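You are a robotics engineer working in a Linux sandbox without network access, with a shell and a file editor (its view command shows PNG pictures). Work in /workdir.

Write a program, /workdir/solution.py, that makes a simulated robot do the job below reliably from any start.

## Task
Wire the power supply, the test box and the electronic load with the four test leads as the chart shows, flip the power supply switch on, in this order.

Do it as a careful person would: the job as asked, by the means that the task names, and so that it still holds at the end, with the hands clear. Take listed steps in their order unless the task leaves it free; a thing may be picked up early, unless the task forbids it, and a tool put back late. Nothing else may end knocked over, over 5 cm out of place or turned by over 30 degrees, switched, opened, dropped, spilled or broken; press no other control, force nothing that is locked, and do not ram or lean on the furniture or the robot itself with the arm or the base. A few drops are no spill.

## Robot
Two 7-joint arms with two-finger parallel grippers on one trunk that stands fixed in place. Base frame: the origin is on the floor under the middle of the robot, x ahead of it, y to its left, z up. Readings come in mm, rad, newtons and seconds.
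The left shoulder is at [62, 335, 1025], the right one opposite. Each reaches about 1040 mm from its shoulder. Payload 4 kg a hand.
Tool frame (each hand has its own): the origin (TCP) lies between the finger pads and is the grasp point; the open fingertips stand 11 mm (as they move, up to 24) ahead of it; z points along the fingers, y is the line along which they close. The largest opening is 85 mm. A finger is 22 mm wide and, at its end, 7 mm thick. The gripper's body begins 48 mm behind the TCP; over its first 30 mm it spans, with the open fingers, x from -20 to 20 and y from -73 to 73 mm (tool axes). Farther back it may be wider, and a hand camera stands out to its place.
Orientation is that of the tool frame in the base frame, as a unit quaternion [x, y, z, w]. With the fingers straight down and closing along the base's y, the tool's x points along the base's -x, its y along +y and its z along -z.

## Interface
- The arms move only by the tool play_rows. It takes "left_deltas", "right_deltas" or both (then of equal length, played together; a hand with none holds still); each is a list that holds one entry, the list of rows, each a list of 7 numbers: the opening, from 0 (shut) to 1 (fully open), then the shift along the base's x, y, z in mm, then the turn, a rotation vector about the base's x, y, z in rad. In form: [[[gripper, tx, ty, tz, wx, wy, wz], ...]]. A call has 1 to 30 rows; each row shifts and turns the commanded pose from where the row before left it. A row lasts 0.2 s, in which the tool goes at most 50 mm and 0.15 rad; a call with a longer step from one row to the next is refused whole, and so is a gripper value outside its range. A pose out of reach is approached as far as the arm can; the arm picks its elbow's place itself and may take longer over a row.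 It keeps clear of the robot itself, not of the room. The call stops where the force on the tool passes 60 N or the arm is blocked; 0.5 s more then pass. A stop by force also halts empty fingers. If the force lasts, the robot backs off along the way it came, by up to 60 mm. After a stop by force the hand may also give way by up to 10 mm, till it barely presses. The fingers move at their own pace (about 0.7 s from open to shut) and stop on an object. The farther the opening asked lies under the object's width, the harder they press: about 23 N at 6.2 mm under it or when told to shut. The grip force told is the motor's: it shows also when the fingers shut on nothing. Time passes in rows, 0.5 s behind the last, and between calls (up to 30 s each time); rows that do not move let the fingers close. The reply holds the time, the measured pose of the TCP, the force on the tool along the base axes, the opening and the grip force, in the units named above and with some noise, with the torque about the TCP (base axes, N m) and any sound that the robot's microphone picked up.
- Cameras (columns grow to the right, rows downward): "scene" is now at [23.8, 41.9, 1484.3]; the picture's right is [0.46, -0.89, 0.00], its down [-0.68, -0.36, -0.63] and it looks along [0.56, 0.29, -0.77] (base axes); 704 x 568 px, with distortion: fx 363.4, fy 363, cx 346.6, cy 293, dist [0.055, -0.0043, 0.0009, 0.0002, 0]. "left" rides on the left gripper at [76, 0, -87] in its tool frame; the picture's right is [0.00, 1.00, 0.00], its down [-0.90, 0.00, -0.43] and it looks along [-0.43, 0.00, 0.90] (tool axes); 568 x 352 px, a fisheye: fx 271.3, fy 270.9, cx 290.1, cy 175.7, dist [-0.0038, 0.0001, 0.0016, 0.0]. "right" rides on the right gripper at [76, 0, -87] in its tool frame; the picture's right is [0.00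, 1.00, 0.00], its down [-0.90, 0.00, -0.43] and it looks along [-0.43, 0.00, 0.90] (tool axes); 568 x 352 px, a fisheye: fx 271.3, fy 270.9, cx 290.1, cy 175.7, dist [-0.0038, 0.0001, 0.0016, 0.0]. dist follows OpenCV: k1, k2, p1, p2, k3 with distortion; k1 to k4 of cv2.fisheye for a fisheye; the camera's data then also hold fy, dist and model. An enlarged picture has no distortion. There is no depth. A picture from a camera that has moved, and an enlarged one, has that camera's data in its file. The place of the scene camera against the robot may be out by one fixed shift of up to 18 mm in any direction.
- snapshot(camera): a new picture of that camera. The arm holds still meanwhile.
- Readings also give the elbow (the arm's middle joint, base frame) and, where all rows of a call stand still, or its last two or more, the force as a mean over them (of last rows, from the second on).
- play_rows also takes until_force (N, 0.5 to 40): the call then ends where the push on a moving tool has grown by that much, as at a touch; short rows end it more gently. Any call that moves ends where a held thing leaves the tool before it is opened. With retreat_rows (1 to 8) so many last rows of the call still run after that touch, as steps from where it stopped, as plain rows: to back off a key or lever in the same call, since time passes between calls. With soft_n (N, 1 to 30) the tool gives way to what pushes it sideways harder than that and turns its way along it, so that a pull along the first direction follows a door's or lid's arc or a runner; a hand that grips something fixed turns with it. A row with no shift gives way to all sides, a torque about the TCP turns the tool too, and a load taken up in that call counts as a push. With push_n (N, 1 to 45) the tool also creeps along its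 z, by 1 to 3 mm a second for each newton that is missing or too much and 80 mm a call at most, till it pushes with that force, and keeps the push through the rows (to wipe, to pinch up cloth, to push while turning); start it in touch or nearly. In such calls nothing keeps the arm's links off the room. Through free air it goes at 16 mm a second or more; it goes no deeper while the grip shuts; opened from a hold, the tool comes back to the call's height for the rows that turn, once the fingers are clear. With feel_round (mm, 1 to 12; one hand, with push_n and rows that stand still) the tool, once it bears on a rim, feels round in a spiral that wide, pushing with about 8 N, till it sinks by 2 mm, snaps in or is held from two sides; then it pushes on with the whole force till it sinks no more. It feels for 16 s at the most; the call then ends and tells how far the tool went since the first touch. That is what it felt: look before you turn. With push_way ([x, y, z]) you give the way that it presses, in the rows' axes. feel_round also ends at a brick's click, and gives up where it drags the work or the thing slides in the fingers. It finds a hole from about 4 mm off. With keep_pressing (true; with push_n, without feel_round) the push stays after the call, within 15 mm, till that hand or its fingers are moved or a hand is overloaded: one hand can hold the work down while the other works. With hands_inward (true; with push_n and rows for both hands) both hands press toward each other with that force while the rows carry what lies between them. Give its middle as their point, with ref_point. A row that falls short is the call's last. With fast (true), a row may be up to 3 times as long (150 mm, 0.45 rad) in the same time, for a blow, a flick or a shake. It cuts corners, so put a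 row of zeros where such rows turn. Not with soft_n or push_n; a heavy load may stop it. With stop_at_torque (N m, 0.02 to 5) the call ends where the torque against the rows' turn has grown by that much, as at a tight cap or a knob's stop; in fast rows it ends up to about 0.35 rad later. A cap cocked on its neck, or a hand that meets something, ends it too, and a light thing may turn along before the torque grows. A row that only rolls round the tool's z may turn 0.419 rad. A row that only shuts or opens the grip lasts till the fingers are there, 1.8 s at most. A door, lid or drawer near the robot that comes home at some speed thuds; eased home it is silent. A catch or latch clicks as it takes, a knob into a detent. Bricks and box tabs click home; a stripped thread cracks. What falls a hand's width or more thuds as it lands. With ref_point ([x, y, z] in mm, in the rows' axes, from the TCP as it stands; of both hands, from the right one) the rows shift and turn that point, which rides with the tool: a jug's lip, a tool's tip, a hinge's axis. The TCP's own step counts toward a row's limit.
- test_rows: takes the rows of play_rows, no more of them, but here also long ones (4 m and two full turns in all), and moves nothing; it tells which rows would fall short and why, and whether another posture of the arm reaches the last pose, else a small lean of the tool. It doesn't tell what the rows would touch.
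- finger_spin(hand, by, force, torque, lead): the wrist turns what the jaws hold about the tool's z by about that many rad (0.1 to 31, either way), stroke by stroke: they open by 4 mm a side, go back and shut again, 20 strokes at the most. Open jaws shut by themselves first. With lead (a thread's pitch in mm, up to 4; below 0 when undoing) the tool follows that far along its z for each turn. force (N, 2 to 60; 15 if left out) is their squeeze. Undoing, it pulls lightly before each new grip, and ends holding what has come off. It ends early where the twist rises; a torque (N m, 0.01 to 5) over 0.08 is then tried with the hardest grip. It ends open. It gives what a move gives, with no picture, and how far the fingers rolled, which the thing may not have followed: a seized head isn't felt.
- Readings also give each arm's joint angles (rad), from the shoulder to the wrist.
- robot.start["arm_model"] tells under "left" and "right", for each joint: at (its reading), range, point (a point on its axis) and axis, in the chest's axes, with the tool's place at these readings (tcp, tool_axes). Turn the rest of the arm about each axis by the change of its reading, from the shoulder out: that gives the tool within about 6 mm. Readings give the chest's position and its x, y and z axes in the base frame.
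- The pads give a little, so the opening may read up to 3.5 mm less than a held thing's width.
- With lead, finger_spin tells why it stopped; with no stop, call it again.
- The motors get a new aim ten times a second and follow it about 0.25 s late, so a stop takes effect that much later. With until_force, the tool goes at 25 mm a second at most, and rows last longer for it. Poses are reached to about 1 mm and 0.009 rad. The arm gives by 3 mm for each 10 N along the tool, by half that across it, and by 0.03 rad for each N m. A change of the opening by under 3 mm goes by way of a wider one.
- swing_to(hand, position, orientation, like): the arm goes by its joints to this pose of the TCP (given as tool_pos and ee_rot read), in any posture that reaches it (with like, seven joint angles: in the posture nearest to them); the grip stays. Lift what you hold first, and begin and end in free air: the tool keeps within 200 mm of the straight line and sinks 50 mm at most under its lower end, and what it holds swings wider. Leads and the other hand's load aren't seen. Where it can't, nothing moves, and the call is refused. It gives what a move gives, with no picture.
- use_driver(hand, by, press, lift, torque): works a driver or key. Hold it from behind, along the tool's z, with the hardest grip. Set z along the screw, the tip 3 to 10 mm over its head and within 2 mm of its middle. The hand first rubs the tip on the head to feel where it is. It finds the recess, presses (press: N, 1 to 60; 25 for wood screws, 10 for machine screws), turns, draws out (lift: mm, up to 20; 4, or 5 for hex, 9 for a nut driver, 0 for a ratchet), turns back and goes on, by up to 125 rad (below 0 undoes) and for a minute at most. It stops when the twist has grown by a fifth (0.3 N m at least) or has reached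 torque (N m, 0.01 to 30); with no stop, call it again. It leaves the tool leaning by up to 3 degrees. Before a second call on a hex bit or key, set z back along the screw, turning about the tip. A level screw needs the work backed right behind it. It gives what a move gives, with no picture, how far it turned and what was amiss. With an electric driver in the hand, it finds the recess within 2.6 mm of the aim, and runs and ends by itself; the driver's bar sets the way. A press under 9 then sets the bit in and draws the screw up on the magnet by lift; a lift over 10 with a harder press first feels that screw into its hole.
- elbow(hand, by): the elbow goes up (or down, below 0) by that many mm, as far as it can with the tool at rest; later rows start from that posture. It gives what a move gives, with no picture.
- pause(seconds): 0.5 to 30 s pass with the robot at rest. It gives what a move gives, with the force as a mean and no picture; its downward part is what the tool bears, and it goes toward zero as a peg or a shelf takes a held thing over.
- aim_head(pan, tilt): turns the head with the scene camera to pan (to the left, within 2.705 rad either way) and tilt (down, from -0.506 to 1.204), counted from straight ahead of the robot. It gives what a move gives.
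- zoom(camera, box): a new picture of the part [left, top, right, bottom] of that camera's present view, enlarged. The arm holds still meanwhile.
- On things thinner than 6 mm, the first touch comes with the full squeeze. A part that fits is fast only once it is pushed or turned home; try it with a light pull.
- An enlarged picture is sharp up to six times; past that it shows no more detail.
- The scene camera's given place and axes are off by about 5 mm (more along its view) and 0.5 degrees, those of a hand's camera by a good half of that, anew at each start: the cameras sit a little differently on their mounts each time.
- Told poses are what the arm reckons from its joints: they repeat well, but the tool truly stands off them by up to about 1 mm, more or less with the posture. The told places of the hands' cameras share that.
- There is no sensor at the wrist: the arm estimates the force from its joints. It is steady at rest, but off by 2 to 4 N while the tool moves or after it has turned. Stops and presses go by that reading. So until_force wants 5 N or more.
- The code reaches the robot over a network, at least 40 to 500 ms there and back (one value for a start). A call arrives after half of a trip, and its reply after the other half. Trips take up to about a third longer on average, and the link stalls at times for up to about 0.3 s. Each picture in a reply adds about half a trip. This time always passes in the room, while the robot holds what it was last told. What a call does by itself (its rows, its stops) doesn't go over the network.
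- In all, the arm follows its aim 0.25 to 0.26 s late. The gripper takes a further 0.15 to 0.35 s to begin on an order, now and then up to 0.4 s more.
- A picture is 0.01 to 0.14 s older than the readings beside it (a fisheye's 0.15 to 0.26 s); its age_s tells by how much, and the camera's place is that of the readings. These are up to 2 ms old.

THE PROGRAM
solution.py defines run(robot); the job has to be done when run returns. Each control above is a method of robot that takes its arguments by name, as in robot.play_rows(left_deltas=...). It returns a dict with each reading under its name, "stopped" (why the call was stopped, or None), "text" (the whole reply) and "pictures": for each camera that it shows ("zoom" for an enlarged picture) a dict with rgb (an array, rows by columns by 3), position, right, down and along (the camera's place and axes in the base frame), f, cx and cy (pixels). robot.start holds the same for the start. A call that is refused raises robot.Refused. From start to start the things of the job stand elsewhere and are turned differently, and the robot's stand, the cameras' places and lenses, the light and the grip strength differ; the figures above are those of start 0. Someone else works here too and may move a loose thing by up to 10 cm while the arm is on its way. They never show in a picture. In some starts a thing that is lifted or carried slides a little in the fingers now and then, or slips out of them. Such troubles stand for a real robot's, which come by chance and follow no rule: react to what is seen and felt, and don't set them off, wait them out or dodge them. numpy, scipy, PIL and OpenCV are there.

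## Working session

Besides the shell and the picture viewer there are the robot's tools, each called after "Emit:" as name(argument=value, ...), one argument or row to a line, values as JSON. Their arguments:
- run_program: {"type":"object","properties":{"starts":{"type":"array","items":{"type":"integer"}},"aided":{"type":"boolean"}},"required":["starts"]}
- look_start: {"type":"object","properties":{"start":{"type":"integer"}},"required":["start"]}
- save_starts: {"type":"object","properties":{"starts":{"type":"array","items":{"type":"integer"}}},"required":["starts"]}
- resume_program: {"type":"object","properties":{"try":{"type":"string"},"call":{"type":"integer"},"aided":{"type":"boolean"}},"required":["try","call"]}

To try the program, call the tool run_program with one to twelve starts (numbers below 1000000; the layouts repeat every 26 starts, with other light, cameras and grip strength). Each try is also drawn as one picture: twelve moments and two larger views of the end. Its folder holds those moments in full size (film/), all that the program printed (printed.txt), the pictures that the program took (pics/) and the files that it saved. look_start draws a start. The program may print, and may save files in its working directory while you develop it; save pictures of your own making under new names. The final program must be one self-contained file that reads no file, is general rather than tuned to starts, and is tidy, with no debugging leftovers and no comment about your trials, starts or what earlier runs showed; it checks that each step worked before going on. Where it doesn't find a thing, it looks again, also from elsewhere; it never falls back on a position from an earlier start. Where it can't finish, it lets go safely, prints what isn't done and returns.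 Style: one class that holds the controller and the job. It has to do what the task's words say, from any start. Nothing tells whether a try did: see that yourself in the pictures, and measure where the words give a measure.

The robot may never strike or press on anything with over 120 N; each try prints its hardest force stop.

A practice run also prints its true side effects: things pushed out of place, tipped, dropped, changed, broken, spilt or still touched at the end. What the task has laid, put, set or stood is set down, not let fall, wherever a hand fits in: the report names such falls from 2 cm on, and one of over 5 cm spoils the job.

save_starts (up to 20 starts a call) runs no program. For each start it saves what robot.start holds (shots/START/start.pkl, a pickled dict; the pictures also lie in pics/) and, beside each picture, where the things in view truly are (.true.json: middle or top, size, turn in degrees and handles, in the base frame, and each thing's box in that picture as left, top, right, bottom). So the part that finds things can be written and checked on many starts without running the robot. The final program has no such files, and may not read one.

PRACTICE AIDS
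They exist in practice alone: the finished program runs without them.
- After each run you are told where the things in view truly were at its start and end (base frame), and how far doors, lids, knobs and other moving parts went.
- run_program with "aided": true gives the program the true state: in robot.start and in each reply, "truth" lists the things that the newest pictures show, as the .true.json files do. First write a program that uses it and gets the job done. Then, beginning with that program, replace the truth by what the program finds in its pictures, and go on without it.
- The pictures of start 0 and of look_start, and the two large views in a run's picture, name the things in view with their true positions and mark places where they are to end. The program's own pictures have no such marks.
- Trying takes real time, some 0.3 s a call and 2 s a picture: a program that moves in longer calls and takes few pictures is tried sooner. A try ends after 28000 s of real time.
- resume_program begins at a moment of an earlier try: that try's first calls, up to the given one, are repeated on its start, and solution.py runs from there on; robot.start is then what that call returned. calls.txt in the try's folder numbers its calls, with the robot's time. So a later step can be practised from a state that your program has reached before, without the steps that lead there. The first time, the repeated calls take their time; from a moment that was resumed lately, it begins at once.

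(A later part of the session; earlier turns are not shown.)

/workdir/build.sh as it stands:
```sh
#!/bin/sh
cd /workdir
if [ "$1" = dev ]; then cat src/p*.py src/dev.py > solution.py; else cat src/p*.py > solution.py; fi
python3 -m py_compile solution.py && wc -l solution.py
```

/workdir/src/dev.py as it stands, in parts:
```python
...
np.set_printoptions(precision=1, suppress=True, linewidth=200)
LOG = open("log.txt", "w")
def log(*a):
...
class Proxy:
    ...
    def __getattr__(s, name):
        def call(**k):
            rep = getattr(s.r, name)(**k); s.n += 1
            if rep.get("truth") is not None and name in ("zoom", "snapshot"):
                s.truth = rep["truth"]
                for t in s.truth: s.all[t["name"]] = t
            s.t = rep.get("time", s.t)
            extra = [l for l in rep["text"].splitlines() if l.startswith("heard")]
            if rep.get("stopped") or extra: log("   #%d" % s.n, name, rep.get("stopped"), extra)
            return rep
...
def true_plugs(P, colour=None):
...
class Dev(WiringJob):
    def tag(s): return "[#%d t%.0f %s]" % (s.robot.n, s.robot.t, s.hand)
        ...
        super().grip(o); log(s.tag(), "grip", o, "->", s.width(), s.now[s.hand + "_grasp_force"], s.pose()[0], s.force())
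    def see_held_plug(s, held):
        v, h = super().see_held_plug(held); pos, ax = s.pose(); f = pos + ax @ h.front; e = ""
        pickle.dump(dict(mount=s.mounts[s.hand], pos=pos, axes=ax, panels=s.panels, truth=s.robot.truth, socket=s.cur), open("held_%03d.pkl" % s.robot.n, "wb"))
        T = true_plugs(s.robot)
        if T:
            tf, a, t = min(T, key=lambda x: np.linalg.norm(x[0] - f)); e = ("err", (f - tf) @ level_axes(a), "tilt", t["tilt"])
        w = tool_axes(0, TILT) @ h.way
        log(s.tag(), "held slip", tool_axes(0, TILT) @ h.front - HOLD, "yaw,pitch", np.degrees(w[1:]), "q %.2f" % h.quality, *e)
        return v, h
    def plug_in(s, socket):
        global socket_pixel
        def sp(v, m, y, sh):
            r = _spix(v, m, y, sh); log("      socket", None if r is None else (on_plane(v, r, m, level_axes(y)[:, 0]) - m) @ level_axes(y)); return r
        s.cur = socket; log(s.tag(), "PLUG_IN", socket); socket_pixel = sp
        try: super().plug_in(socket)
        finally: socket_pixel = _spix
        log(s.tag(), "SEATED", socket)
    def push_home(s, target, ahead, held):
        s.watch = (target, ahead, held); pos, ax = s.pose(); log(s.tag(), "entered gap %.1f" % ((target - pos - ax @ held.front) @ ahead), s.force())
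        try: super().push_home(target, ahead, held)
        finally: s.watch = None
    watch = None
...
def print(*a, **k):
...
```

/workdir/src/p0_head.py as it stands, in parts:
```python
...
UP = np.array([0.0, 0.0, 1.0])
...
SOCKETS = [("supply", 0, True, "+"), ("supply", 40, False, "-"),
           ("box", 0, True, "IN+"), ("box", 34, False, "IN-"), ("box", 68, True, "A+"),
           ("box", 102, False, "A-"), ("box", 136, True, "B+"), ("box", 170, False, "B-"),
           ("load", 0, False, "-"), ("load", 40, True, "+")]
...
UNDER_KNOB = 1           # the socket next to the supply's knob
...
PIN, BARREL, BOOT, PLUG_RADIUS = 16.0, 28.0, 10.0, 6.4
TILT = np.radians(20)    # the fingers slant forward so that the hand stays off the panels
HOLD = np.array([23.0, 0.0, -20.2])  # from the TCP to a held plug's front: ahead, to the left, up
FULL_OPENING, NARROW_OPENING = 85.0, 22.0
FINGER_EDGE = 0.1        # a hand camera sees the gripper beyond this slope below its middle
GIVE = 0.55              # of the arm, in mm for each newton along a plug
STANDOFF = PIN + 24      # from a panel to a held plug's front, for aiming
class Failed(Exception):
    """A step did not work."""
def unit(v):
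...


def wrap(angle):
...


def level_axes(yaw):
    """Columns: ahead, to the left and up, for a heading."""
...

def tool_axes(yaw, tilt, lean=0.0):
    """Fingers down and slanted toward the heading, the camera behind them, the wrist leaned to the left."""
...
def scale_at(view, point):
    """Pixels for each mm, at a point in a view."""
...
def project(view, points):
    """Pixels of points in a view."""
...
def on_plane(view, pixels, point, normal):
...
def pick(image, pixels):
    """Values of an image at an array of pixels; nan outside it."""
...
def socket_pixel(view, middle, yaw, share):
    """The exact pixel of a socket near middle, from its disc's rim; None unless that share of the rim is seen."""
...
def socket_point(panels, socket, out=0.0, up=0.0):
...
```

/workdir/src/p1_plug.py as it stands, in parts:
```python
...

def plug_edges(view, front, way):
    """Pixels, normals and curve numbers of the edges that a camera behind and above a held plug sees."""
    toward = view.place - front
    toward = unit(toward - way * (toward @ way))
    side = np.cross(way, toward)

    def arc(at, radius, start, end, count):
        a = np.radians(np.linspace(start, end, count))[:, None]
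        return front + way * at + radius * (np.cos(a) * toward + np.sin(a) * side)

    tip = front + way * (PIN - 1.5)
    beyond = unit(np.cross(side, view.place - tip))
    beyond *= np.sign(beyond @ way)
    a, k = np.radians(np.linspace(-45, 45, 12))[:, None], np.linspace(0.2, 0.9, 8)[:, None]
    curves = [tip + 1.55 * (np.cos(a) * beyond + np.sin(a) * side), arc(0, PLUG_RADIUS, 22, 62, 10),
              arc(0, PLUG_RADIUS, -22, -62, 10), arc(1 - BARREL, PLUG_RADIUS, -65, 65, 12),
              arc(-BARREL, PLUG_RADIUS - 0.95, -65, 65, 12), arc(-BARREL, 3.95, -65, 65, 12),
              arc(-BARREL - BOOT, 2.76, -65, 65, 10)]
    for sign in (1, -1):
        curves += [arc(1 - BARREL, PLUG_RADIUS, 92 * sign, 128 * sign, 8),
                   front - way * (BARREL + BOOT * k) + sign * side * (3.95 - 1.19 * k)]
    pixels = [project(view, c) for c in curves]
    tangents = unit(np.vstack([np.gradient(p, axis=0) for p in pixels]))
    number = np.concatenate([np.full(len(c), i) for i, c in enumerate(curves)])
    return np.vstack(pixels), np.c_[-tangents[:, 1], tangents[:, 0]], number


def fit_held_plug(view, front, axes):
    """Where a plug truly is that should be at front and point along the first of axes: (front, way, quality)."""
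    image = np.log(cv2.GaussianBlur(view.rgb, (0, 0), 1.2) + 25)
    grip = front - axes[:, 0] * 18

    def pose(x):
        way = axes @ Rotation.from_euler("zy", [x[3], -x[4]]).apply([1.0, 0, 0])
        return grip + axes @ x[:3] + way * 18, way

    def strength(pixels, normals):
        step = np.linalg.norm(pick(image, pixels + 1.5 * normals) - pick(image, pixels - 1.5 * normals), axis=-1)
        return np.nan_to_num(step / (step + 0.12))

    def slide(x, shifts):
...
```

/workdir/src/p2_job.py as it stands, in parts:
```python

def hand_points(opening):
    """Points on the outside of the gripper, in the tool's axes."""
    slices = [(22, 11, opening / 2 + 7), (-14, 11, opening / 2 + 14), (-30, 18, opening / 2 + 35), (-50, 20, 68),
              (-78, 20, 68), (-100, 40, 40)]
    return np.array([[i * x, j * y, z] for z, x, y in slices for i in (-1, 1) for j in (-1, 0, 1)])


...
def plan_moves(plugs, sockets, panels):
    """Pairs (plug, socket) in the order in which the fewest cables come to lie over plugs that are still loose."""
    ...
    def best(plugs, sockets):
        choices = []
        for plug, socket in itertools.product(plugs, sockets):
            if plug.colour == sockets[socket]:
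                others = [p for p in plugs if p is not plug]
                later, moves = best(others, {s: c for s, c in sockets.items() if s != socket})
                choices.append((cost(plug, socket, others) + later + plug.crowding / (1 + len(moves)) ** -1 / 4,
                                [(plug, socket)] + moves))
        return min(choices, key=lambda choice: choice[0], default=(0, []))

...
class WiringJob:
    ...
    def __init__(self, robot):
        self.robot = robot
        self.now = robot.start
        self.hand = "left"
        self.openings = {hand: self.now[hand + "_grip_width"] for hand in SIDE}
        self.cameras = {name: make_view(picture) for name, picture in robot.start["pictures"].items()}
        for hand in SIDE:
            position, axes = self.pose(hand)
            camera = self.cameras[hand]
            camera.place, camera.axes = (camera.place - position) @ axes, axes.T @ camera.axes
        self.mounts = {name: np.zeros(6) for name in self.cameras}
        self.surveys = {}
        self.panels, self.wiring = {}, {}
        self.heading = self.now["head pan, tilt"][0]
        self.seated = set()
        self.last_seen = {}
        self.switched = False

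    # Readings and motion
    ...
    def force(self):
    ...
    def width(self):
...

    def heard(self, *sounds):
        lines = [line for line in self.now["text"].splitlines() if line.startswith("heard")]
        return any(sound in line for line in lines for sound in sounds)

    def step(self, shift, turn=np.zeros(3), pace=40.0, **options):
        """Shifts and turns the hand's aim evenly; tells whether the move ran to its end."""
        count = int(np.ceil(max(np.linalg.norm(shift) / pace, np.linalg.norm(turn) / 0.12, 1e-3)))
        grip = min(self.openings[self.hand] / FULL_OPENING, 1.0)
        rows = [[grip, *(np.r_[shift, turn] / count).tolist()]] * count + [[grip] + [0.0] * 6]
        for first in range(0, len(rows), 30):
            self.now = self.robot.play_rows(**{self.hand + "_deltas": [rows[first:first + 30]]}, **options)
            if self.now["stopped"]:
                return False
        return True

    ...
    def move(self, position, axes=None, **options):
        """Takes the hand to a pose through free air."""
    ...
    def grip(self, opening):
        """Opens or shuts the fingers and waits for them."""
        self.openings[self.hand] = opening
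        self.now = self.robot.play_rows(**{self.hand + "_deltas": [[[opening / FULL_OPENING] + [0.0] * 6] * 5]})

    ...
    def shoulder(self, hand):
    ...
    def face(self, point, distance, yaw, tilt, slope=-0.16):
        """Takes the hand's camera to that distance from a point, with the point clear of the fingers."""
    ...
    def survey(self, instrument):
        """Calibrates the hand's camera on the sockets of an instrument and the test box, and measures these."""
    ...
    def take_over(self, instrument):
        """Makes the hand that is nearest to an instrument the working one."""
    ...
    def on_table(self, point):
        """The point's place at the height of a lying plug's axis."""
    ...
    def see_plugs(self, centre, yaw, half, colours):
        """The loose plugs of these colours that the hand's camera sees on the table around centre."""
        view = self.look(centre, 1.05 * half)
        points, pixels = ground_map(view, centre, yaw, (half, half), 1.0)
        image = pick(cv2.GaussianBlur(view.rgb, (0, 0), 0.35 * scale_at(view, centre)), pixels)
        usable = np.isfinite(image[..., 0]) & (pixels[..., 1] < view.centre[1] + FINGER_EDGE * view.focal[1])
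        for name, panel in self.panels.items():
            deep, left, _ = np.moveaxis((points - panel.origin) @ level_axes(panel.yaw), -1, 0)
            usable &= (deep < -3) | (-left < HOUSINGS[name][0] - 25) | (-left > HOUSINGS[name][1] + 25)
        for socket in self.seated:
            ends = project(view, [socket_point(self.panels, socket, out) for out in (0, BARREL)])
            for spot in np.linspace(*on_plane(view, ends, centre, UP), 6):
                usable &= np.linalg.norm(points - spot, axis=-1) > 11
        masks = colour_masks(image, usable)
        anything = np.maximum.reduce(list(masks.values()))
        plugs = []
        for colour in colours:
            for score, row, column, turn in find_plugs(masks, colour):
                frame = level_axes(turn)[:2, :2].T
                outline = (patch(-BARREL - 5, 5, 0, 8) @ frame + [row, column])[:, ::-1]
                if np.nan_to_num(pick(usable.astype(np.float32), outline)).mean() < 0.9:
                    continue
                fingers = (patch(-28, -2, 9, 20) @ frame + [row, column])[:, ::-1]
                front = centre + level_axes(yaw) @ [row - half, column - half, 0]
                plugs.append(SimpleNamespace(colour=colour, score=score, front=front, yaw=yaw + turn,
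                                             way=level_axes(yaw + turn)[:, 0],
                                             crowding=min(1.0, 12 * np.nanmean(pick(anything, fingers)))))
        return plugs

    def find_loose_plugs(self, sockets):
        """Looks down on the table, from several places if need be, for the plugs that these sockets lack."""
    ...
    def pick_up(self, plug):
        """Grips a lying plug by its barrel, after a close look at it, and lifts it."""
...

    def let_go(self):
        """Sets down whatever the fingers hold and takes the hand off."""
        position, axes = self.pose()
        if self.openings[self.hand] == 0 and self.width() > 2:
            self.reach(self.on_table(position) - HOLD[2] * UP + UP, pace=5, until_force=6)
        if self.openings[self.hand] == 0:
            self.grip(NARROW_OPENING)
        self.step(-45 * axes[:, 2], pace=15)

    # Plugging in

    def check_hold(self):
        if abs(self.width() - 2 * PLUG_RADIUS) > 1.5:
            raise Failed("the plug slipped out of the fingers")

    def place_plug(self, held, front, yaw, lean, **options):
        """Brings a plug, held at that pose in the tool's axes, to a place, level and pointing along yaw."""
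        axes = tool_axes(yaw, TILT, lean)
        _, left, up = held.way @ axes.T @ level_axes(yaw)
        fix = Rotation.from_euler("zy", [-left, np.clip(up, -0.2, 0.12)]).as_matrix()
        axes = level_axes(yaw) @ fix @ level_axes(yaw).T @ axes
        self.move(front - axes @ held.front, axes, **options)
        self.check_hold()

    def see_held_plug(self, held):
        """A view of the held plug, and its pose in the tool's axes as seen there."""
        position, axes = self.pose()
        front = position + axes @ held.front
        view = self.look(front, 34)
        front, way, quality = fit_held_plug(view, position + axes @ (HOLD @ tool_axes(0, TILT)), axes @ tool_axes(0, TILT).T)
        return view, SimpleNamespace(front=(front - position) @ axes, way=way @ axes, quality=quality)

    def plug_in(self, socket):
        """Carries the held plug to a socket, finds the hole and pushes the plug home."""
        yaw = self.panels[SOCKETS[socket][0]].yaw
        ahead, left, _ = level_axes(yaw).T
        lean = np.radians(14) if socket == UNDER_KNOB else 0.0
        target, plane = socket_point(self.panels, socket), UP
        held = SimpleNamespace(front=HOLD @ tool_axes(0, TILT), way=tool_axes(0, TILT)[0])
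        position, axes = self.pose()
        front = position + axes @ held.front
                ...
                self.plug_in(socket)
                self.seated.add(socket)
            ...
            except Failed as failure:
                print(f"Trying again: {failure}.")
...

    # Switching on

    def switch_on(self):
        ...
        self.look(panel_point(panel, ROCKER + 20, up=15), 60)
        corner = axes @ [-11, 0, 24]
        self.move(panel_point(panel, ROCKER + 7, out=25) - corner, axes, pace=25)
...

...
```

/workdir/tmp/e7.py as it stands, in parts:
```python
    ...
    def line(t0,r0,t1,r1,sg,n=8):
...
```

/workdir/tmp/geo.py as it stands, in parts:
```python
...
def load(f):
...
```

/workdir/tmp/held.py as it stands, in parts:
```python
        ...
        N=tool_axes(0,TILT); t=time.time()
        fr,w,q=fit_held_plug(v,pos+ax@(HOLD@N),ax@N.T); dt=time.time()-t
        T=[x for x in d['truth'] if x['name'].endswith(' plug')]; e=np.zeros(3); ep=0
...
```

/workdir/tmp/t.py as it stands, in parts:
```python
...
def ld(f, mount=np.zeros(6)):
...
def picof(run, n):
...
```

View /workdir/tmp/a.png

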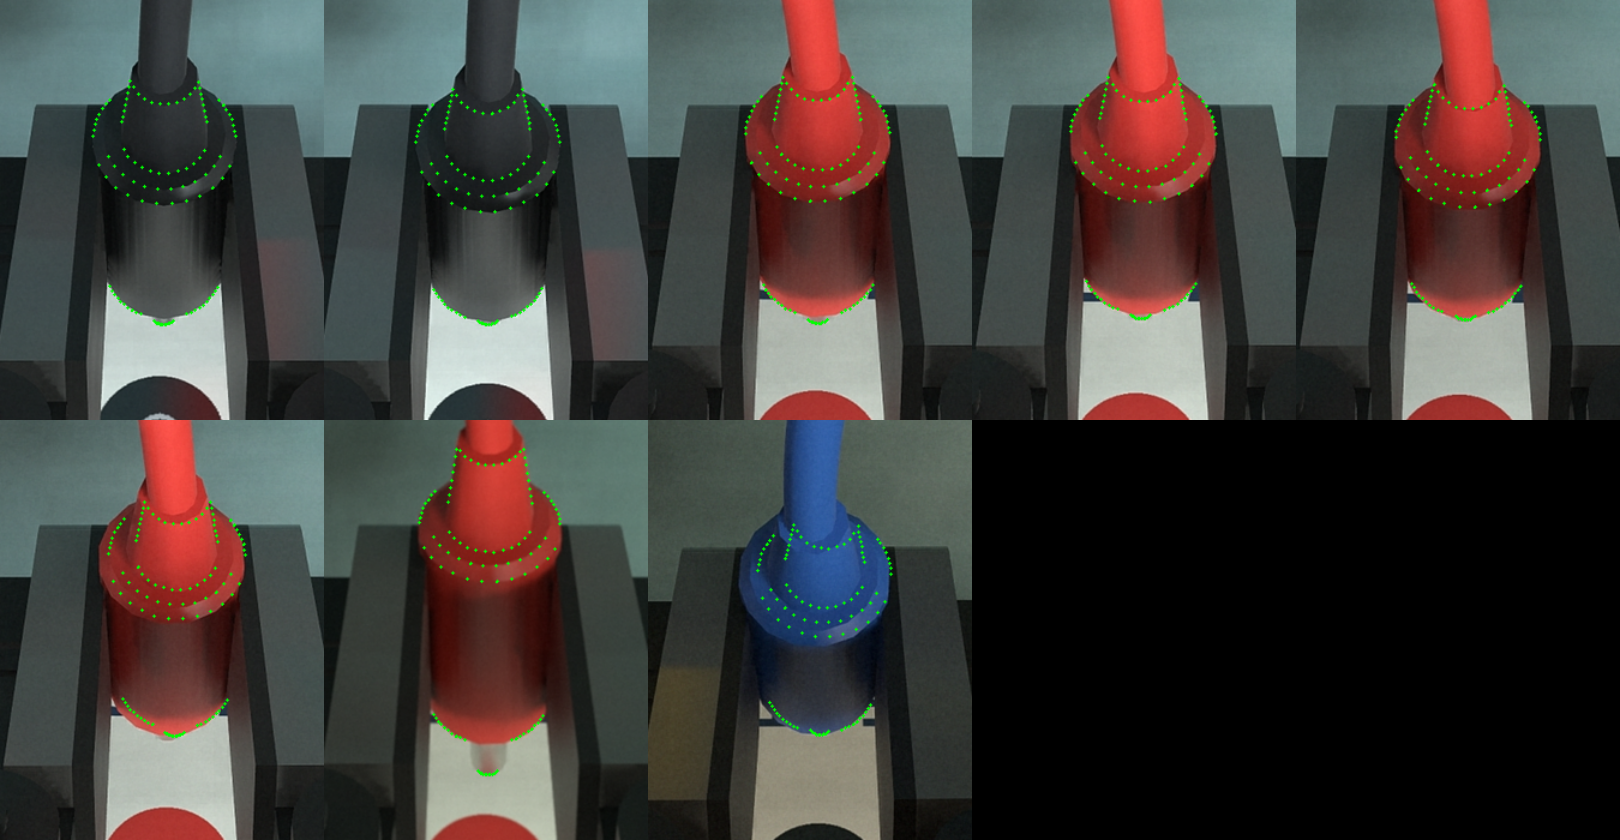

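```bash
cd /workdir && python3 - <<'EOF'
s=open('src/p1_plug.py').read()
i=s.index('def plug_edges')
s=s[:i]+'''def plug_edges(view, front, way):
    """Pixels and normals of the edges that a camera behind and above a plug sees."""
    toward = view.place - front
    toward = unit(toward - way * (toward @ way))
    side = np.cross(way, toward)

    def arc(at, radius, start, end, count):
        a = np.radians(np.linspace(start, end, count))[:, None]
        return front + way * at + radius * (np.cos(a) * toward + np.sin(a) * side)

    tip = front + way * (PIN - 1.5)
    beyond = unit(np.cross(side, view.place - tip))
    beyond *= np.sign(beyond @ way)
    a, k = np.radians(np.linspace(-45, 45, 12))[:, None], np.linspace(0.2, 0.9, 8)[:, None]
    pin_shows = (tip - front - PLUG_RADIUS * toward) @ beyond > -1.2
    curves = [tip + 1.55 * (np.cos(a) * beyond + np.sin(a) * side) if pin_shows else arc(0, PLUG_RADIUS, -18, 18, 12),
              arc(1 - BARREL, PLUG_RADIUS, -65, 65, 12), arc(-BARREL, PLUG_RADIUS - 0.95, -65, 65, 12),
              arc(-BARREL, 3.95, -65, 65, 12), arc(-BARREL - BOOT, 2.76, -65, 65, 10)]
    for sign in (1, -1):
        curves += [arc(0, PLUG_RADIUS, 22 * sign, 62 * sign, 10), arc(1 - BARREL, PLUG_RADIUS, 92 * sign, 128 * sign, 8),
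                   front - way * (BARREL + BOOT * k) + sign * side * (3.95 - 1.19 * k)]
    pixels = [project(view, c) for c in curves]
    tangents = unit(np.vstack([np.gradient(p, axis=0) for p in pixels]))
    return np.vstack(pixels), np.c_[-tangents[:, 1], tangents[:, 0]]


def fit_plug(view, front, axes):
    """Where a plug truly is that should be at front and point along the first of axes: (front, way, quality)."""
    image = np.log(cv2.GaussianBlur(view.rgb, (0, 0), 1.2) + 25)
    grip = front - axes[:, 0] * 14

    def pose(x):
        way = axes @ Rotation.from_euler("zy", [x[3], -x[4]]).apply([1.0, 0, 0])
        return grip + axes @ x[:3] + way * 14, way

    def strength(pixels, normals):
        step = np.linalg.norm(pick(image, pixels + 1.5 * normals) - pick(image, pixels - 1.5 * normals), axis=-1)
        return np.nan_to_num(step / (step + 0.12))

    everywhere = np.dstack(np.meshgrid(*map(np.arange, image.shape[1::-1])))
    wide, high = (int(k * scale_at(view, grip)) for k in (2.5, 9))
    maps = [np.pad(strength(everywhere, np.array([np.cos(a), np.sin(a)])), ((high,), (wide,)))
            for a in np.arange(8) * np.pi / 8]

    def slide(x):
        pixels, normals = plug_edges(view, *pose(x))
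        pixels = np.clip(np.round(pixels), 0, np.array(image.shape[1::-1]) - 1).astype(int)
        ways = np.round(np.arctan2(normals[:, 1], normals[:, 0]) / np.pi * 8).astype(int) % 8
        scores = np.mean([maps[k][v:v + 2 * high + 1, u:u + 2 * wide + 1] for (u, v), k in zip(pixels, ways)], 0)
        down, across = np.unravel_index(scores.argmax(), scores.shape)
        at = grip + axes @ x[:3]
        moved = on_plane(view, project(view, at) + [across - wide, down - high], at, view.axes[:, 2])
        return scores.max(), np.r_[(moved - grip) @ axes, x[3:]]

    def settle(x):
        for reach in (4, 3, 2):
            pixels, normals = plug_edges(view, *pose(x))
            offsets = np.arange(-reach, reach + 0.1, 0.25)
            found = strength(pixels + offsets[:, None, None] * normals, normals)
            best = (found * np.exp(-0.15 * (offsets[:, None] / reach) ** 2)).argmax(0)
            targets, weights = pixels + offsets[best][:, None] * normals, found.max(0)
            x = least_squares(lambda x: np.r_[((plug_edges(view, *pose(x))[0] - targets) * normals).sum(1) * weights,
                                              x / [10, 10, 10, 0.05, 1]],
                              x, loss="soft_l1", f_scale=0.4, x_scale=[1, 1, 1, 0.03, 0.03], max_nfev=8).x
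        return strength(*plug_edges(view, *pose(x))).mean(), x

    sight = unit(grip - view.place) @ axes
    starts = [slide(np.r_[sight * depth, 0, pitch])
              for depth in np.arange(-9, 10, 3) for pitch in np.radians(np.arange(-22, 25, 2))]
    quality, x = max((settle(x) for _, x in sorted(starts, key=lambda s: -s[0])[:4]), key=lambda s: s[0])
    return (*pose(x), quality)
'''
open('src/p1_plug.py','w').write(s)
EOF
sed -i 's/fit_held_plug/fit_plug/' src/p2_job.py tmp/held.py; python3 tmp/held.py 011 0.73
```

```text
011_start14 220 q 0.72 slip [-5.    0.04 -0.31] pitch -7.5 err [-0.93  1.09  0.36] 0.5 0.5s
011_start14 235 q 0.71 slip [-5.01  0.12  0.34] pitch -7.8 err [-0.47  0.59  0.76] 0.2 0.5s
011_start3 112 q 0.70 slip [-5.55  0.58 -0.27] pitch -9.6 err [-1.39 -0.25  0.74] -0.6 0.5s
011_start3 127 q 0.71 slip [-5.94  0.53  0.21] pitch -10.3 err [-1.07  0.01  0.9 ] -0.3 0.5s
011_start3 142 q 0.69 slip [-6.58  0.82  1.  ] pitch -11.1 err [-1.99  0.54  1.13] -1.1 0.5s
011_start3 157 q 0.71 slip [-5.64  0.58  0.17] pitch -10.1 err [-1.43  0.09  1.5 ] -0.1 0.5s
011_start5 127 q 0.73 slip [-3.38  0.11  0.49] pitch 0.2 err [-0.82 -0.53  0.34] 0.2 0.5s
011_start5 298 q 0.70 slip [-6.36  0.45  0.13] pitch -16.2 err [-0.43 -0.04  0.56] -0.2 0.5s
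38 mean [-0.35  0.35  0.55 -0.09] std [0.6  0.47 0.36 0.42]
```

```bash
cd /workdir && cat > tmp/see.py <<'EOF'
exec(open('/workdir/tmp/t.py').read())
# re-run see_plugs offline; usage: see.py runs [show n,n..]
class J(WiringJob):
    def __init__(s,d,v): s.panels=d['panels']; s.seated=d['seated']; s.v=v; s.hand='left'
    def look(s,*a,**k): return s.v
def tfront(x):
    a=np.radians(x['yaw']+90); p=np.radians(x['tilt']-90); return np.array(x['centre'])+11*np.array([np.cos(a)*np.cos(p),np.sin(a)*np.cos(p),np.sin(p)]),a
def cases(runs):
    for r in sum([sorted(glob.glob('runs/'+x+'*')) for x in runs.split(',')],[]):
        for f in sorted(glob.glob(r+'/see_*.pkl')):
            d=pickle.load(open(f,'rb')); n=int(f[-7:-4]); yield r,n,d,ld(picof(r,n),d['mount'])
if __name__=='__main__':
  E={}
  for r,n,d,v in cases(sys.argv[1]):
    P=J(d,v).see_plugs(d['centre'],d['yaw'],d['half'],d['colours'])
    T=[x for x in d['truth'] if x['name'].endswith(' plug') and x['name'].split()[0] in d['colours'] and x['centre'][2]<768]
    used=set()
    for p in P:
        c=[(np.linalg.norm((tfront(x)[0]-p.front)[:2]),i) for i,x in enumerate(T) if x['name'].startswith(p.colour)]
        if not c or min(c)[0]>8: print(r[5:],n,'FALSE',p.colour,'%.2f'%p.score,p.front,round(np.degrees(p.yaw)),c and round(min(c)[0])); continue
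        i=min(c)[1]; used.add(i); f,a=tfront(T[i]); e=(p.front-f)@level_axes(a)
        E.setdefault((d['half'],p.colour,abs(T[i]['tilt']-90)>4),[]).append([e[0],e[1],np.degrees(wrap(p.yaw-a)),p.score])
    for i,x in enumerate(T):
        o=(tfront(x)[0]-d['centre'])@level_axes(d['yaw'])
        if i not in used and np.abs(o[:2]).max()<d['half']-35: print(r[5:],n,'MISSED',x['name'],x['centre'],x['yaw']+90,x['tilt'])
  for k in sorted(E): e=np.array(E[k]); print(k,len(e),'mean',e.mean(0),'sd',e.std(0),'max',np.abs(e[:,:3]).max(0),'minscore %.2f'%e[:,3].min())
EOF
python3 tmp/see.py 011
```

```text
(50, 'black', False) 7 mean [2.88 0.18 1.11 0.8 ] sd [0.5  0.35 0.72 0.06] max [3.47 0.66 1.79] minscore 0.67
(50, 'black', True) 2 mean [ 4.26 -0.34 -1.09  0.76] sd [0.44 0.21 0.16 0.  ] max [4.7  0.54 1.25] minscore 0.76
(50, 'blue', False) 3 mean [ 3.65 -0.05  0.04  0.91] sd [0.9  0.49 0.05 0.01] max [4.7  0.73 0.11] minscore 0.90
(50, 'blue', True) 1 mean [ 5.55 -0.42 -2.1   0.93] sd [0. 0. 0. 0.] max [5.55 0.42 2.1 ] minscore 0.93
(50, 'red', False) 25 mean [3.32 0.97 0.41 0.92] sd [0.65 0.6  0.58 0.01] max [4.46 1.86 1.44] minscore 0.91
(50, 'red', True) 4 mean [ 4.63  0.46 -2.69  0.93] sd [0.33 0.55 0.54 0.  ] max [5.17 1.27 3.36] minscore 0.93
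(50, 'yellow', False) 4 mean [4.14 0.29 0.19 0.92] sd [0.59 0.37 0.37 0.  ] max [4.79 0.88 0.63] minscore 0.91
(165, 'black', False) 38 mean [ 0.74 -0.34  0.48  0.8 ] sd [0.97 0.6  0.42 0.03] max [2.41 2.3  1.46] minscore 0.70
(165, 'black', True) 2 mean [1.9  0.59 1.77 0.85] sd [0.6  0.15 0.5  0.01] max [2.5  0.74 2.27] minscore 0.84
(165, 'blue', False) 9 mean [0.64 0.52 0.58 0.92] sd [0.7  0.73 0.5  0.02] max [1.96 1.71 1.42] minscore 0.89
(165, 'blue', True) 1 mean [3.37 0.42 4.46 0.95] sd [0. 0. 0. 0.] max [3.37 0.42 4.46] minscore 0.95
(165, 'red', False) 37 mean [0.9  0.77 0.09 0.94] sd [0.81 0.71 0.53 0.  ] max [2.17 2.05 1.63] minscore 0.93
(165, 'red', True) 4 mean [ 1.4  -0.03 -2.46  0.94] sd [0.47 0.24 0.66 0.  ] max [1.95 0.31 3.59] minscore 0.93
(165, 'yellow', False) 9 mean [1.79 0.68 0.29 0.94] sd [0.53 0.64 0.25 0.01] max [2.49 1.72 0.63] minscore 0.92
```

```bash
cd /workdir && python3 - <<'EOF'
s=open('src/p1_plug.py').read()
# share the edge strength between the two fits
s=s.replace('''def fit_plug(view, front, axes):
    """Where a plug truly is that should be at front and point along the first of axes: (front, way, quality)."""
    image = np.log(cv2.GaussianBlur(view.rgb, (0, 0), 1.2) + 25)
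''','''def edge_meter(view):
    """A function that tells from 0 to 1 how much of an edge the view has at pixels, across their normals."""
    image = np.log(cv2.GaussianBlur(view.rgb, (0, 0), 1.2) + 25)

    def strength(pixels, normals):
        step = np.linalg.norm(pick(image, pixels + 1.5 * normals) - pick(image, pixels - 1.5 * normals), axis=-1)
        return np.nan_to_num(step / (step + 0.12))

    return strength


def fit_plug(view, front, axes):
    """Where a plug truly is that should be at front and point along the first of axes: (front, way, quality)."""
    strength, size = edge_meter(view), np.array(view.rgb.shape[1::-1])
''')
s=s.replace('''    def strength(pixels, normals):
        step = np.linalg.norm(pick(image, pixels + 1.5 * normals) - pick(image, pixels - 1.5 * normals), axis=-1)
        return np.nan_to_num(step / (step + 0.12))

    everywhere = np.dstack(np.meshgrid(*map(np.arange, image.shape[1::-1])))''','''    everywhere = np.dstack(np.meshgrid(*map(np.arange, size)))''')
s=s.replace("np.array(image.shape[1::-1]) - 1)","size - 1)")
s+='''

def plug_in_socket(view, socket, yaw):
    """How far a plug stands out of a socket, and how sure it is that one is there."""
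    strength, axes = edge_meter(view), level_axes(yaw)
    sight = unit(socket - view.place)
    shifts = np.arange(-2, 2.1, 0.1)[:, None, None] * scale_at(view, socket) * np.array([1, 0])
    best = (0.0, 0.0)
    for gap, depth, sag in itertools.product(np.arange(-2, PIN - 2, 0.2), (-3, 0, 3), (0, 0.04, 0.08)):
        way = axes @ unit(np.array([1, 0, sag]))
        pixels, normals = plug_edges(view, socket + depth * sight - gap * way, way)
        best = max(best, (strength(pixels[12:] + shifts, normals[12:]).mean(1).max(), gap))
    return best[::-1]
'''
open('src/p1_plug.py','w').write(s)

s=open('src/p2_job.py').read()
s=s.replace("plug.crowding / (1 + len(moves)) ** -1 / 4","plug.crowding * len(moves) / 3")
s=s.replace('''                plugs.append(SimpleNamespace(colour=colour, score=score, front=front, yaw=yaw + turn,
                                             way=level_axes(yaw + turn)[:, 0],
''','''                way, sight = level_axes(yaw + turn)[:, 0], front - view.place
                front += way * 0.6 * PLUG_RADIUS * (sight @ way) / sight[2]  # a slanting view stretches the barrel
                plugs.append(SimpleNamespace(colour=colour, score=score, front=front, yaw=yaw + turn, way=way,
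''')
s=s.replace('''            self.now = self.robot.play_rows(**{self.hand + "_deltas": [rows[first:first + 30]]}, **options)
            if''','''            self.play(rows[first:first + 30], **options)
            if''')
s=s.replace('''        self.now = self.robot.play_rows(**{self.hand + "_deltas": [[[opening / FULL_OPENING] + [0.0] * 6] * 5]})''','''        self.play([[opening / FULL_OPENING] + [0.0] * 6] * 5)''')
s=s.replace('''    def heard(self, *sounds):
        lines = [line for line in self.now["text"].splitlines() if line.startswith("heard")]
        return any(sound in line for line in lines for sound in sounds)
''','''    def play(self, rows, **options):
        self.now = self.robot.play_rows(**{self.hand + "_deltas": [rows]}, **options)
        self.sounds += "".join(line for line in self.now["text"].splitlines() if line.startswith("heard"))
''')
s=s.replace('''        self.last_seen = {}
''','''        self.last_seen = {}
        self.sounds = ""
''')
i=s.index('    def let_go(self)'); j=s.index('    # Switching on')
s=s[:i]+'''    def let_go(self):
        """Sets down whatever the fingers hold and takes the hand off."""
        if self.openings[self.hand] == 0 and self.width() > 2:
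            position, axes = self.pose()
            self.reach(position, tool_axes(np.arctan2(-axes[0, 1], axes[1, 1]), TILT), until_force=10)
            self.reach(self.on_table(position) + (1 - HOLD[2]) * UP, pace=5, until_force=6)
        if self.openings[self.hand] == 0:
            self.grip(NARROW_OPENING)
        self.step(-45 * self.pose()[1][:, 2], pace=15)

    # Plugging in

    def approach(self, socket):
        """The heading into a socket and the lean that keeps the hand off the knob."""
        return self.panels[SOCKETS[socket][0]].yaw, np.radians(14) if socket == UNDER_KNOB else 0.0

    def place_plug(self, held, front, socket, **options):
        """Brings a plug, held at that pose in the tool's axes, to a place, level and pointing into a socket."""
        yaw, lean = self.approach(socket)
        _, left, up = tool_axes(0, TILT, lean) @ held.way
        fix = Rotation.from_euler("zy", [-left, min(up, 0.12)]).as_matrix()
        axes = level_axes(yaw) @ fix @ tool_axes(0, TILT, lean)
        self.move(front - axes @ held.front, axes, **options)
        if abs(self.width() - 2 * PLUG_RADIUS) > 1.5:
            raise Failed("the plug slipped out of the fingers")

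    def see_held_plug(self):
        """A view of the held plug, and its pose in the tool's axes as seen there."""
        position, axes = self.pose()
        front = position + axes @ WELL_HELD.front
        view = self.look(front, 34)
        front, way, quality = fit_plug(view, front, axes @ tool_axes(0, TILT).T)
        return view, SimpleNamespace(front=(front - position) @ axes, way=way @ axes, quality=quality)

    def plug_in(self, socket):
        """Carries the held plug to a socket, finds the hole and pushes the plug home."""
        yaw = self.approach(socket)[0]
        ahead, left, _ = level_axes(yaw).T
        target, plane = socket_point(self.panels, socket), UP
        position, axes = self.pose()
        offset = position + axes @ WELL_HELD.front - target
        if abs(offset @ left) > 12:
            self.move(position - ahead * max(0.0, offset @ ahead + 85), pace=25)
            self.place_plug(WELL_HELD, target - 85 * ahead + 12 * UP, socket, pace=25)
        for sideways, upward in ((0, 0), (0, 0), (0, 1.5), (0, -1.5), (1.5, 0), (-1.5, 0)):
            self.place_plug(WELL_HELD, target - STANDOFF * ahead, socket, pace=15)
            view, held = self.see_held_plug()
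            slip, pitch = (tool_axes(0, TILT) @ held.front - HOLD)[0], (tool_axes(0, TILT) @ held.way)[2]
            if held.quality < 0.6 or not -7 < slip < 12 or not -0.33 < pitch < 0.2:
                raise Failed("the plug sits badly in the fingers")
            pixel = socket_pixel(view, target, yaw, 0.25)
            if pixel is not None:
                target = on_plane(view, pixel, target, plane)
            self.place_plug(held, target - (PIN + 4) * ahead + sideways * left + upward * UP, socket, pace=10)
            snaps = self.sounds.count("snap")
            self.step(ahead * 19, pace=2, until_force=7)
            position, axes = self.pose()
            gap = (target - position - axes @ held.front) @ ahead
            if gap < PIN - 5:
                return self.push_home(target, ahead, snaps)
            target, plane = target - (gap - PIN) * ahead, ahead
            self.step(-12 * ahead, pace=8)
        raise Failed("the plug does not find its socket")

    def push_home(self, target, ahead, snaps):
        """Pushes a plug that has entered its socket till it snaps in and bottoms, and lets go of it."""
        for push in [4.0] + [2.5] * 10:
            position, axes = self.pose()
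            most = 12 if self.sounds.count("snap") > snaps else 23
            if -self.force() @ ahead > most or (target - position - axes @ FINGER_CORNER) @ ahead < 1:
                break
            self.step(push * ahead)
        self.step(ahead * GIVE * min(0.0, self.force() @ ahead))
        self.grip(NARROW_OPENING - 1)
        self.step(-50 * self.pose()[1][:, 2], pace=15)

    def see_socket(self, socket):
        """How far the plug in a socket stands out; None if there is no plug."""
        yaw = self.approach(socket)[0]
        self.face(socket_point(self.panels, socket, out=20), 190, yaw, TILT, slope=-0.06)
        view = self.look(socket_point(self.panels, socket, out=20), 36)
        gap, quality = plug_in_socket(view, socket_point(self.panels, socket), yaw)
        return gap if quality > 0.5 else None

    def confirm(self, socket):
        """Notes whether a socket has its plug; one that stands out is first pushed home by its shoulder."""
        yaw, lean = self.approach(socket)
        target, ahead, axes = socket_point(self.panels, socket), level_axes(yaw)[:, 0], tool_axes(yaw, TILT, lean)
        self.seated.discard(socket)
        for _ in range(3):
            gap = self.see_socket(socket)
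            if gap is None:
                return
            if gap < 2.8:
                return self.seated.add(socket)
            self.openings[self.hand] = NARROW_OPENING - 1
            behind = target - (gap + BARREL + 3) * ahead - 1.5 * UP - axes @ FINGER_CORNER
            self.move(behind - 40 * axes[:, 2], axes)
            self.reach(behind, pace=5, until_force=6)
            self.grip(0.0)
            self.push_home(target, ahead, self.sounds.count("snap"))
        raise Failed("a plug is stuck half way in its socket")

    def wire(self, instrument):
        """Plugs in both ends of the leads that join an instrument to the test box."""
        leads = {c: ends for c, ends in self.wiring.items() if any(SOCKETS[e][0] == instrument for e in ends)}
        sockets = {socket: colour for colour, ends in leads.items() for socket in ends}
        self.take_over(instrument)
        self.survey(instrument)
        for _ in range(14):
            if self.seated >= set(sockets):
                for socket in sorted(sockets):
                    self.confirm(socket)
            empty = {socket: colour for socket, colour in sockets.items() if socket not in self.seated}
            if not empty:
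                return
            moves = plan_moves(self.find_loose_plugs(empty), empty, self.panels)
            if not moves:
                raise Failed(f"no loose {' or '.join(set(empty.values()))} plug is to be seen")
            plug, socket = moves[0]
            try:
                self.pick_up(plug)
                self.plug_in(socket)
                self.last_seen[plug.colour] = [p for p in self.last_seen[plug.colour] if p is not plug]
                self.confirm(socket)
            except Failed as failure:
                print(f"Trying again: {failure}.")
                self.let_go()
        raise Failed(f"the {instrument} could not be wired")

'''+s[j:]
s=s.replace('''def hand_points(opening):''','''WELL_HELD = SimpleNamespace(front=HOLD @ tool_axes(0, TILT), way=tool_axes(0, TILT)[0])  # in the tool's axes


def hand_points(opening):''')
s=s.replace("corner = axes @ [-11, 0, 24]","corner = axes @ FINGER_CORNER")
open('src/p2_job.py','w').write(s)
s=open('src/p0_head.py').read()
s=s.replace('''FULL_OPENING, NARROW''','''FINGER_CORNER = np.array([-11.0, 0.0, 24.0])  # the shut fingertips' leading corner, in the tool's axes
FULL_OPENING, NARROW''')
open('src/p0_head.py','w').write(s)

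s=open('src/dev.py').read()
s=s.replace('''    def see_held_plug(s, held):
        v, h = super().see_held_plug(held); pos''','''    def see_held_plug(s):
        v, h = super().see_held_plug(); s.held = h; pos''')
i=s.index('        log(s.tag(), "SEATED"'); j=s.index('    watch = None')
s=s[:i]+'''    def push_home(s, target, ahead, snaps):
        held = s.held; s.watch = (target, ahead, held); pos, ax = s.pose(); log(s.tag(), "entered gap %.1f" % ((target - pos - ax @ held.front) @ ahead), s.force())
        try:
            if FORCE_SHOULDER and s.cur in FORCE_SHOULDER and s.cur not in s.forced:
                s.forced = s.forced + (s.cur,); s.step(ahead * GIVE * min(0.0, s.force() @ ahead)); s.grip(21); s.step(-50 * s.pose()[1][:, 2], pace=15)
            else: super().push_home(target, ahead, snaps)
        finally: s.watch = None
    forced = ()
    def see_socket(s, socket):
        global plug_in_socket
        keep = plug_in_socket
        def f(v, p, y):
            r = keep(v, p, y); e = ""
            pickle.dump(dict(mount=s.mounts[s.hand], point=p, yaw=y, truth=s.robot.truth, socket=socket), open("sock_%03d.pkl" % s.robot.n, "wb"))
            T = true_plugs(s.robot)
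            if T:
                tf, a, t = min(T, key=lambda x: np.linalg.norm(x[0] - p)); e = ("true", (p - tf) @ level_axes(y), t["tilt"])
            log(s.tag(), "SOCKET", socket, "gap %.1f q %.2f" % r, *e); return r
        plug_in_socket = f
        try: return super().see_socket(socket)
        finally: plug_in_socket = keep
'''+s[j:]
s=s.replace('''LOG = open''','''FORCE_SHOULDER = (1, 2, 9)
LOG = open''')
s=s.replace('''log("   #%d" % s.n, name, rep.get("stopped"), extra)''','''log("   #%d" % s.n, name, str(rep.get("stopped")).replace("the force on the tool changed by as much as was asked", "touch").split("; the commanded")[0], extra)''')
open('src/dev.py','w').write(s)
EOF
./build.sh dev; python3 tmp/see.py 011 | cut -c1-120
```

```text
1052 solution.py
(50, 'black', False) 7 mean [-0.44  0.11  1.11  0.8 ] sd [0.47 0.36 0.72 0.06] max [1.22 0.68 1.79] minscore 0.67
(50, 'black', True) 2 mean [ 0.79 -0.27 -1.09  0.76] sd [0.44 0.22 0.16 0.  ] max [1.22 0.49 1.25] minscore 0.76
(50, 'blue', False) 3 mean [ 0.34 -0.05  0.04  0.91] sd [0.9  0.49 0.05 0.01] max [1.38 0.73 0.11] minscore 0.90
(50, 'blue', True) 1 mean [ 2.29 -0.3  -2.1   0.93] sd [0. 0. 0. 0.] max [2.29 0.3  2.1 ] minscore 0.93
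(50, 'red', False) 25 mean [0.13 0.95 0.41 0.92] sd [0.51 0.59 0.58 0.01] max [0.96 1.81 1.44] minscore 0.91
(50, 'red', True) 4 mean [ 1.22  0.62 -2.69  0.93] sd [0.34 0.53 0.54 0.  ] max [1.77 1.4  3.36] minscore 0.93
(50, 'yellow', False) 4 mean [0.87 0.27 0.19 0.92] sd [0.58 0.36 0.37 0.  ] max [1.53 0.85 0.63] minscore 0.91
(165, 'black', False) 38 mean [-0.34 -0.35  0.48  0.8 ] sd [0.82 0.6  0.42 0.03] max [2.66 2.3  1.46] minscore 0.70
(165, 'black', True) 2 mean [0.82 0.56 1.77 0.85] sd [0.59 0.14 0.5  0.01] max [1.4  0.7  2.27] minscore 0.84
(165, 'blue', False) 9 mean [-0.49  0.5   0.58  0.92] sd [0.49 0.73 0.5  0.02] max [1.11 1.71 1.42] minscore 0.89
(165, 'blue', True) 1 mean [1.48 0.27 4.46 0.95] sd [0. 0. 0. 0.] max [1.48 0.27 4.46] minscore 0.95
(165, 'red', False) 37 mean [-0.08  0.77  0.09  0.94] sd [0.89 0.7  0.53 0.  ] max [2.39 2.02 1.63] minscore 0.93
(165, 'red', True) 4 mean [ 0.48  0.01 -2.46  0.94] sd [0.38 0.23 0.66 0.  ] max [0.76 0.34 3.59] minscore 0.93
(165, 'yellow', False) 9 mean [0.53 0.68 0.29 0.94] sd [0.43 0.64 0.25 0.01] max [1.13 1.72 0.63] minscore 0.92
```

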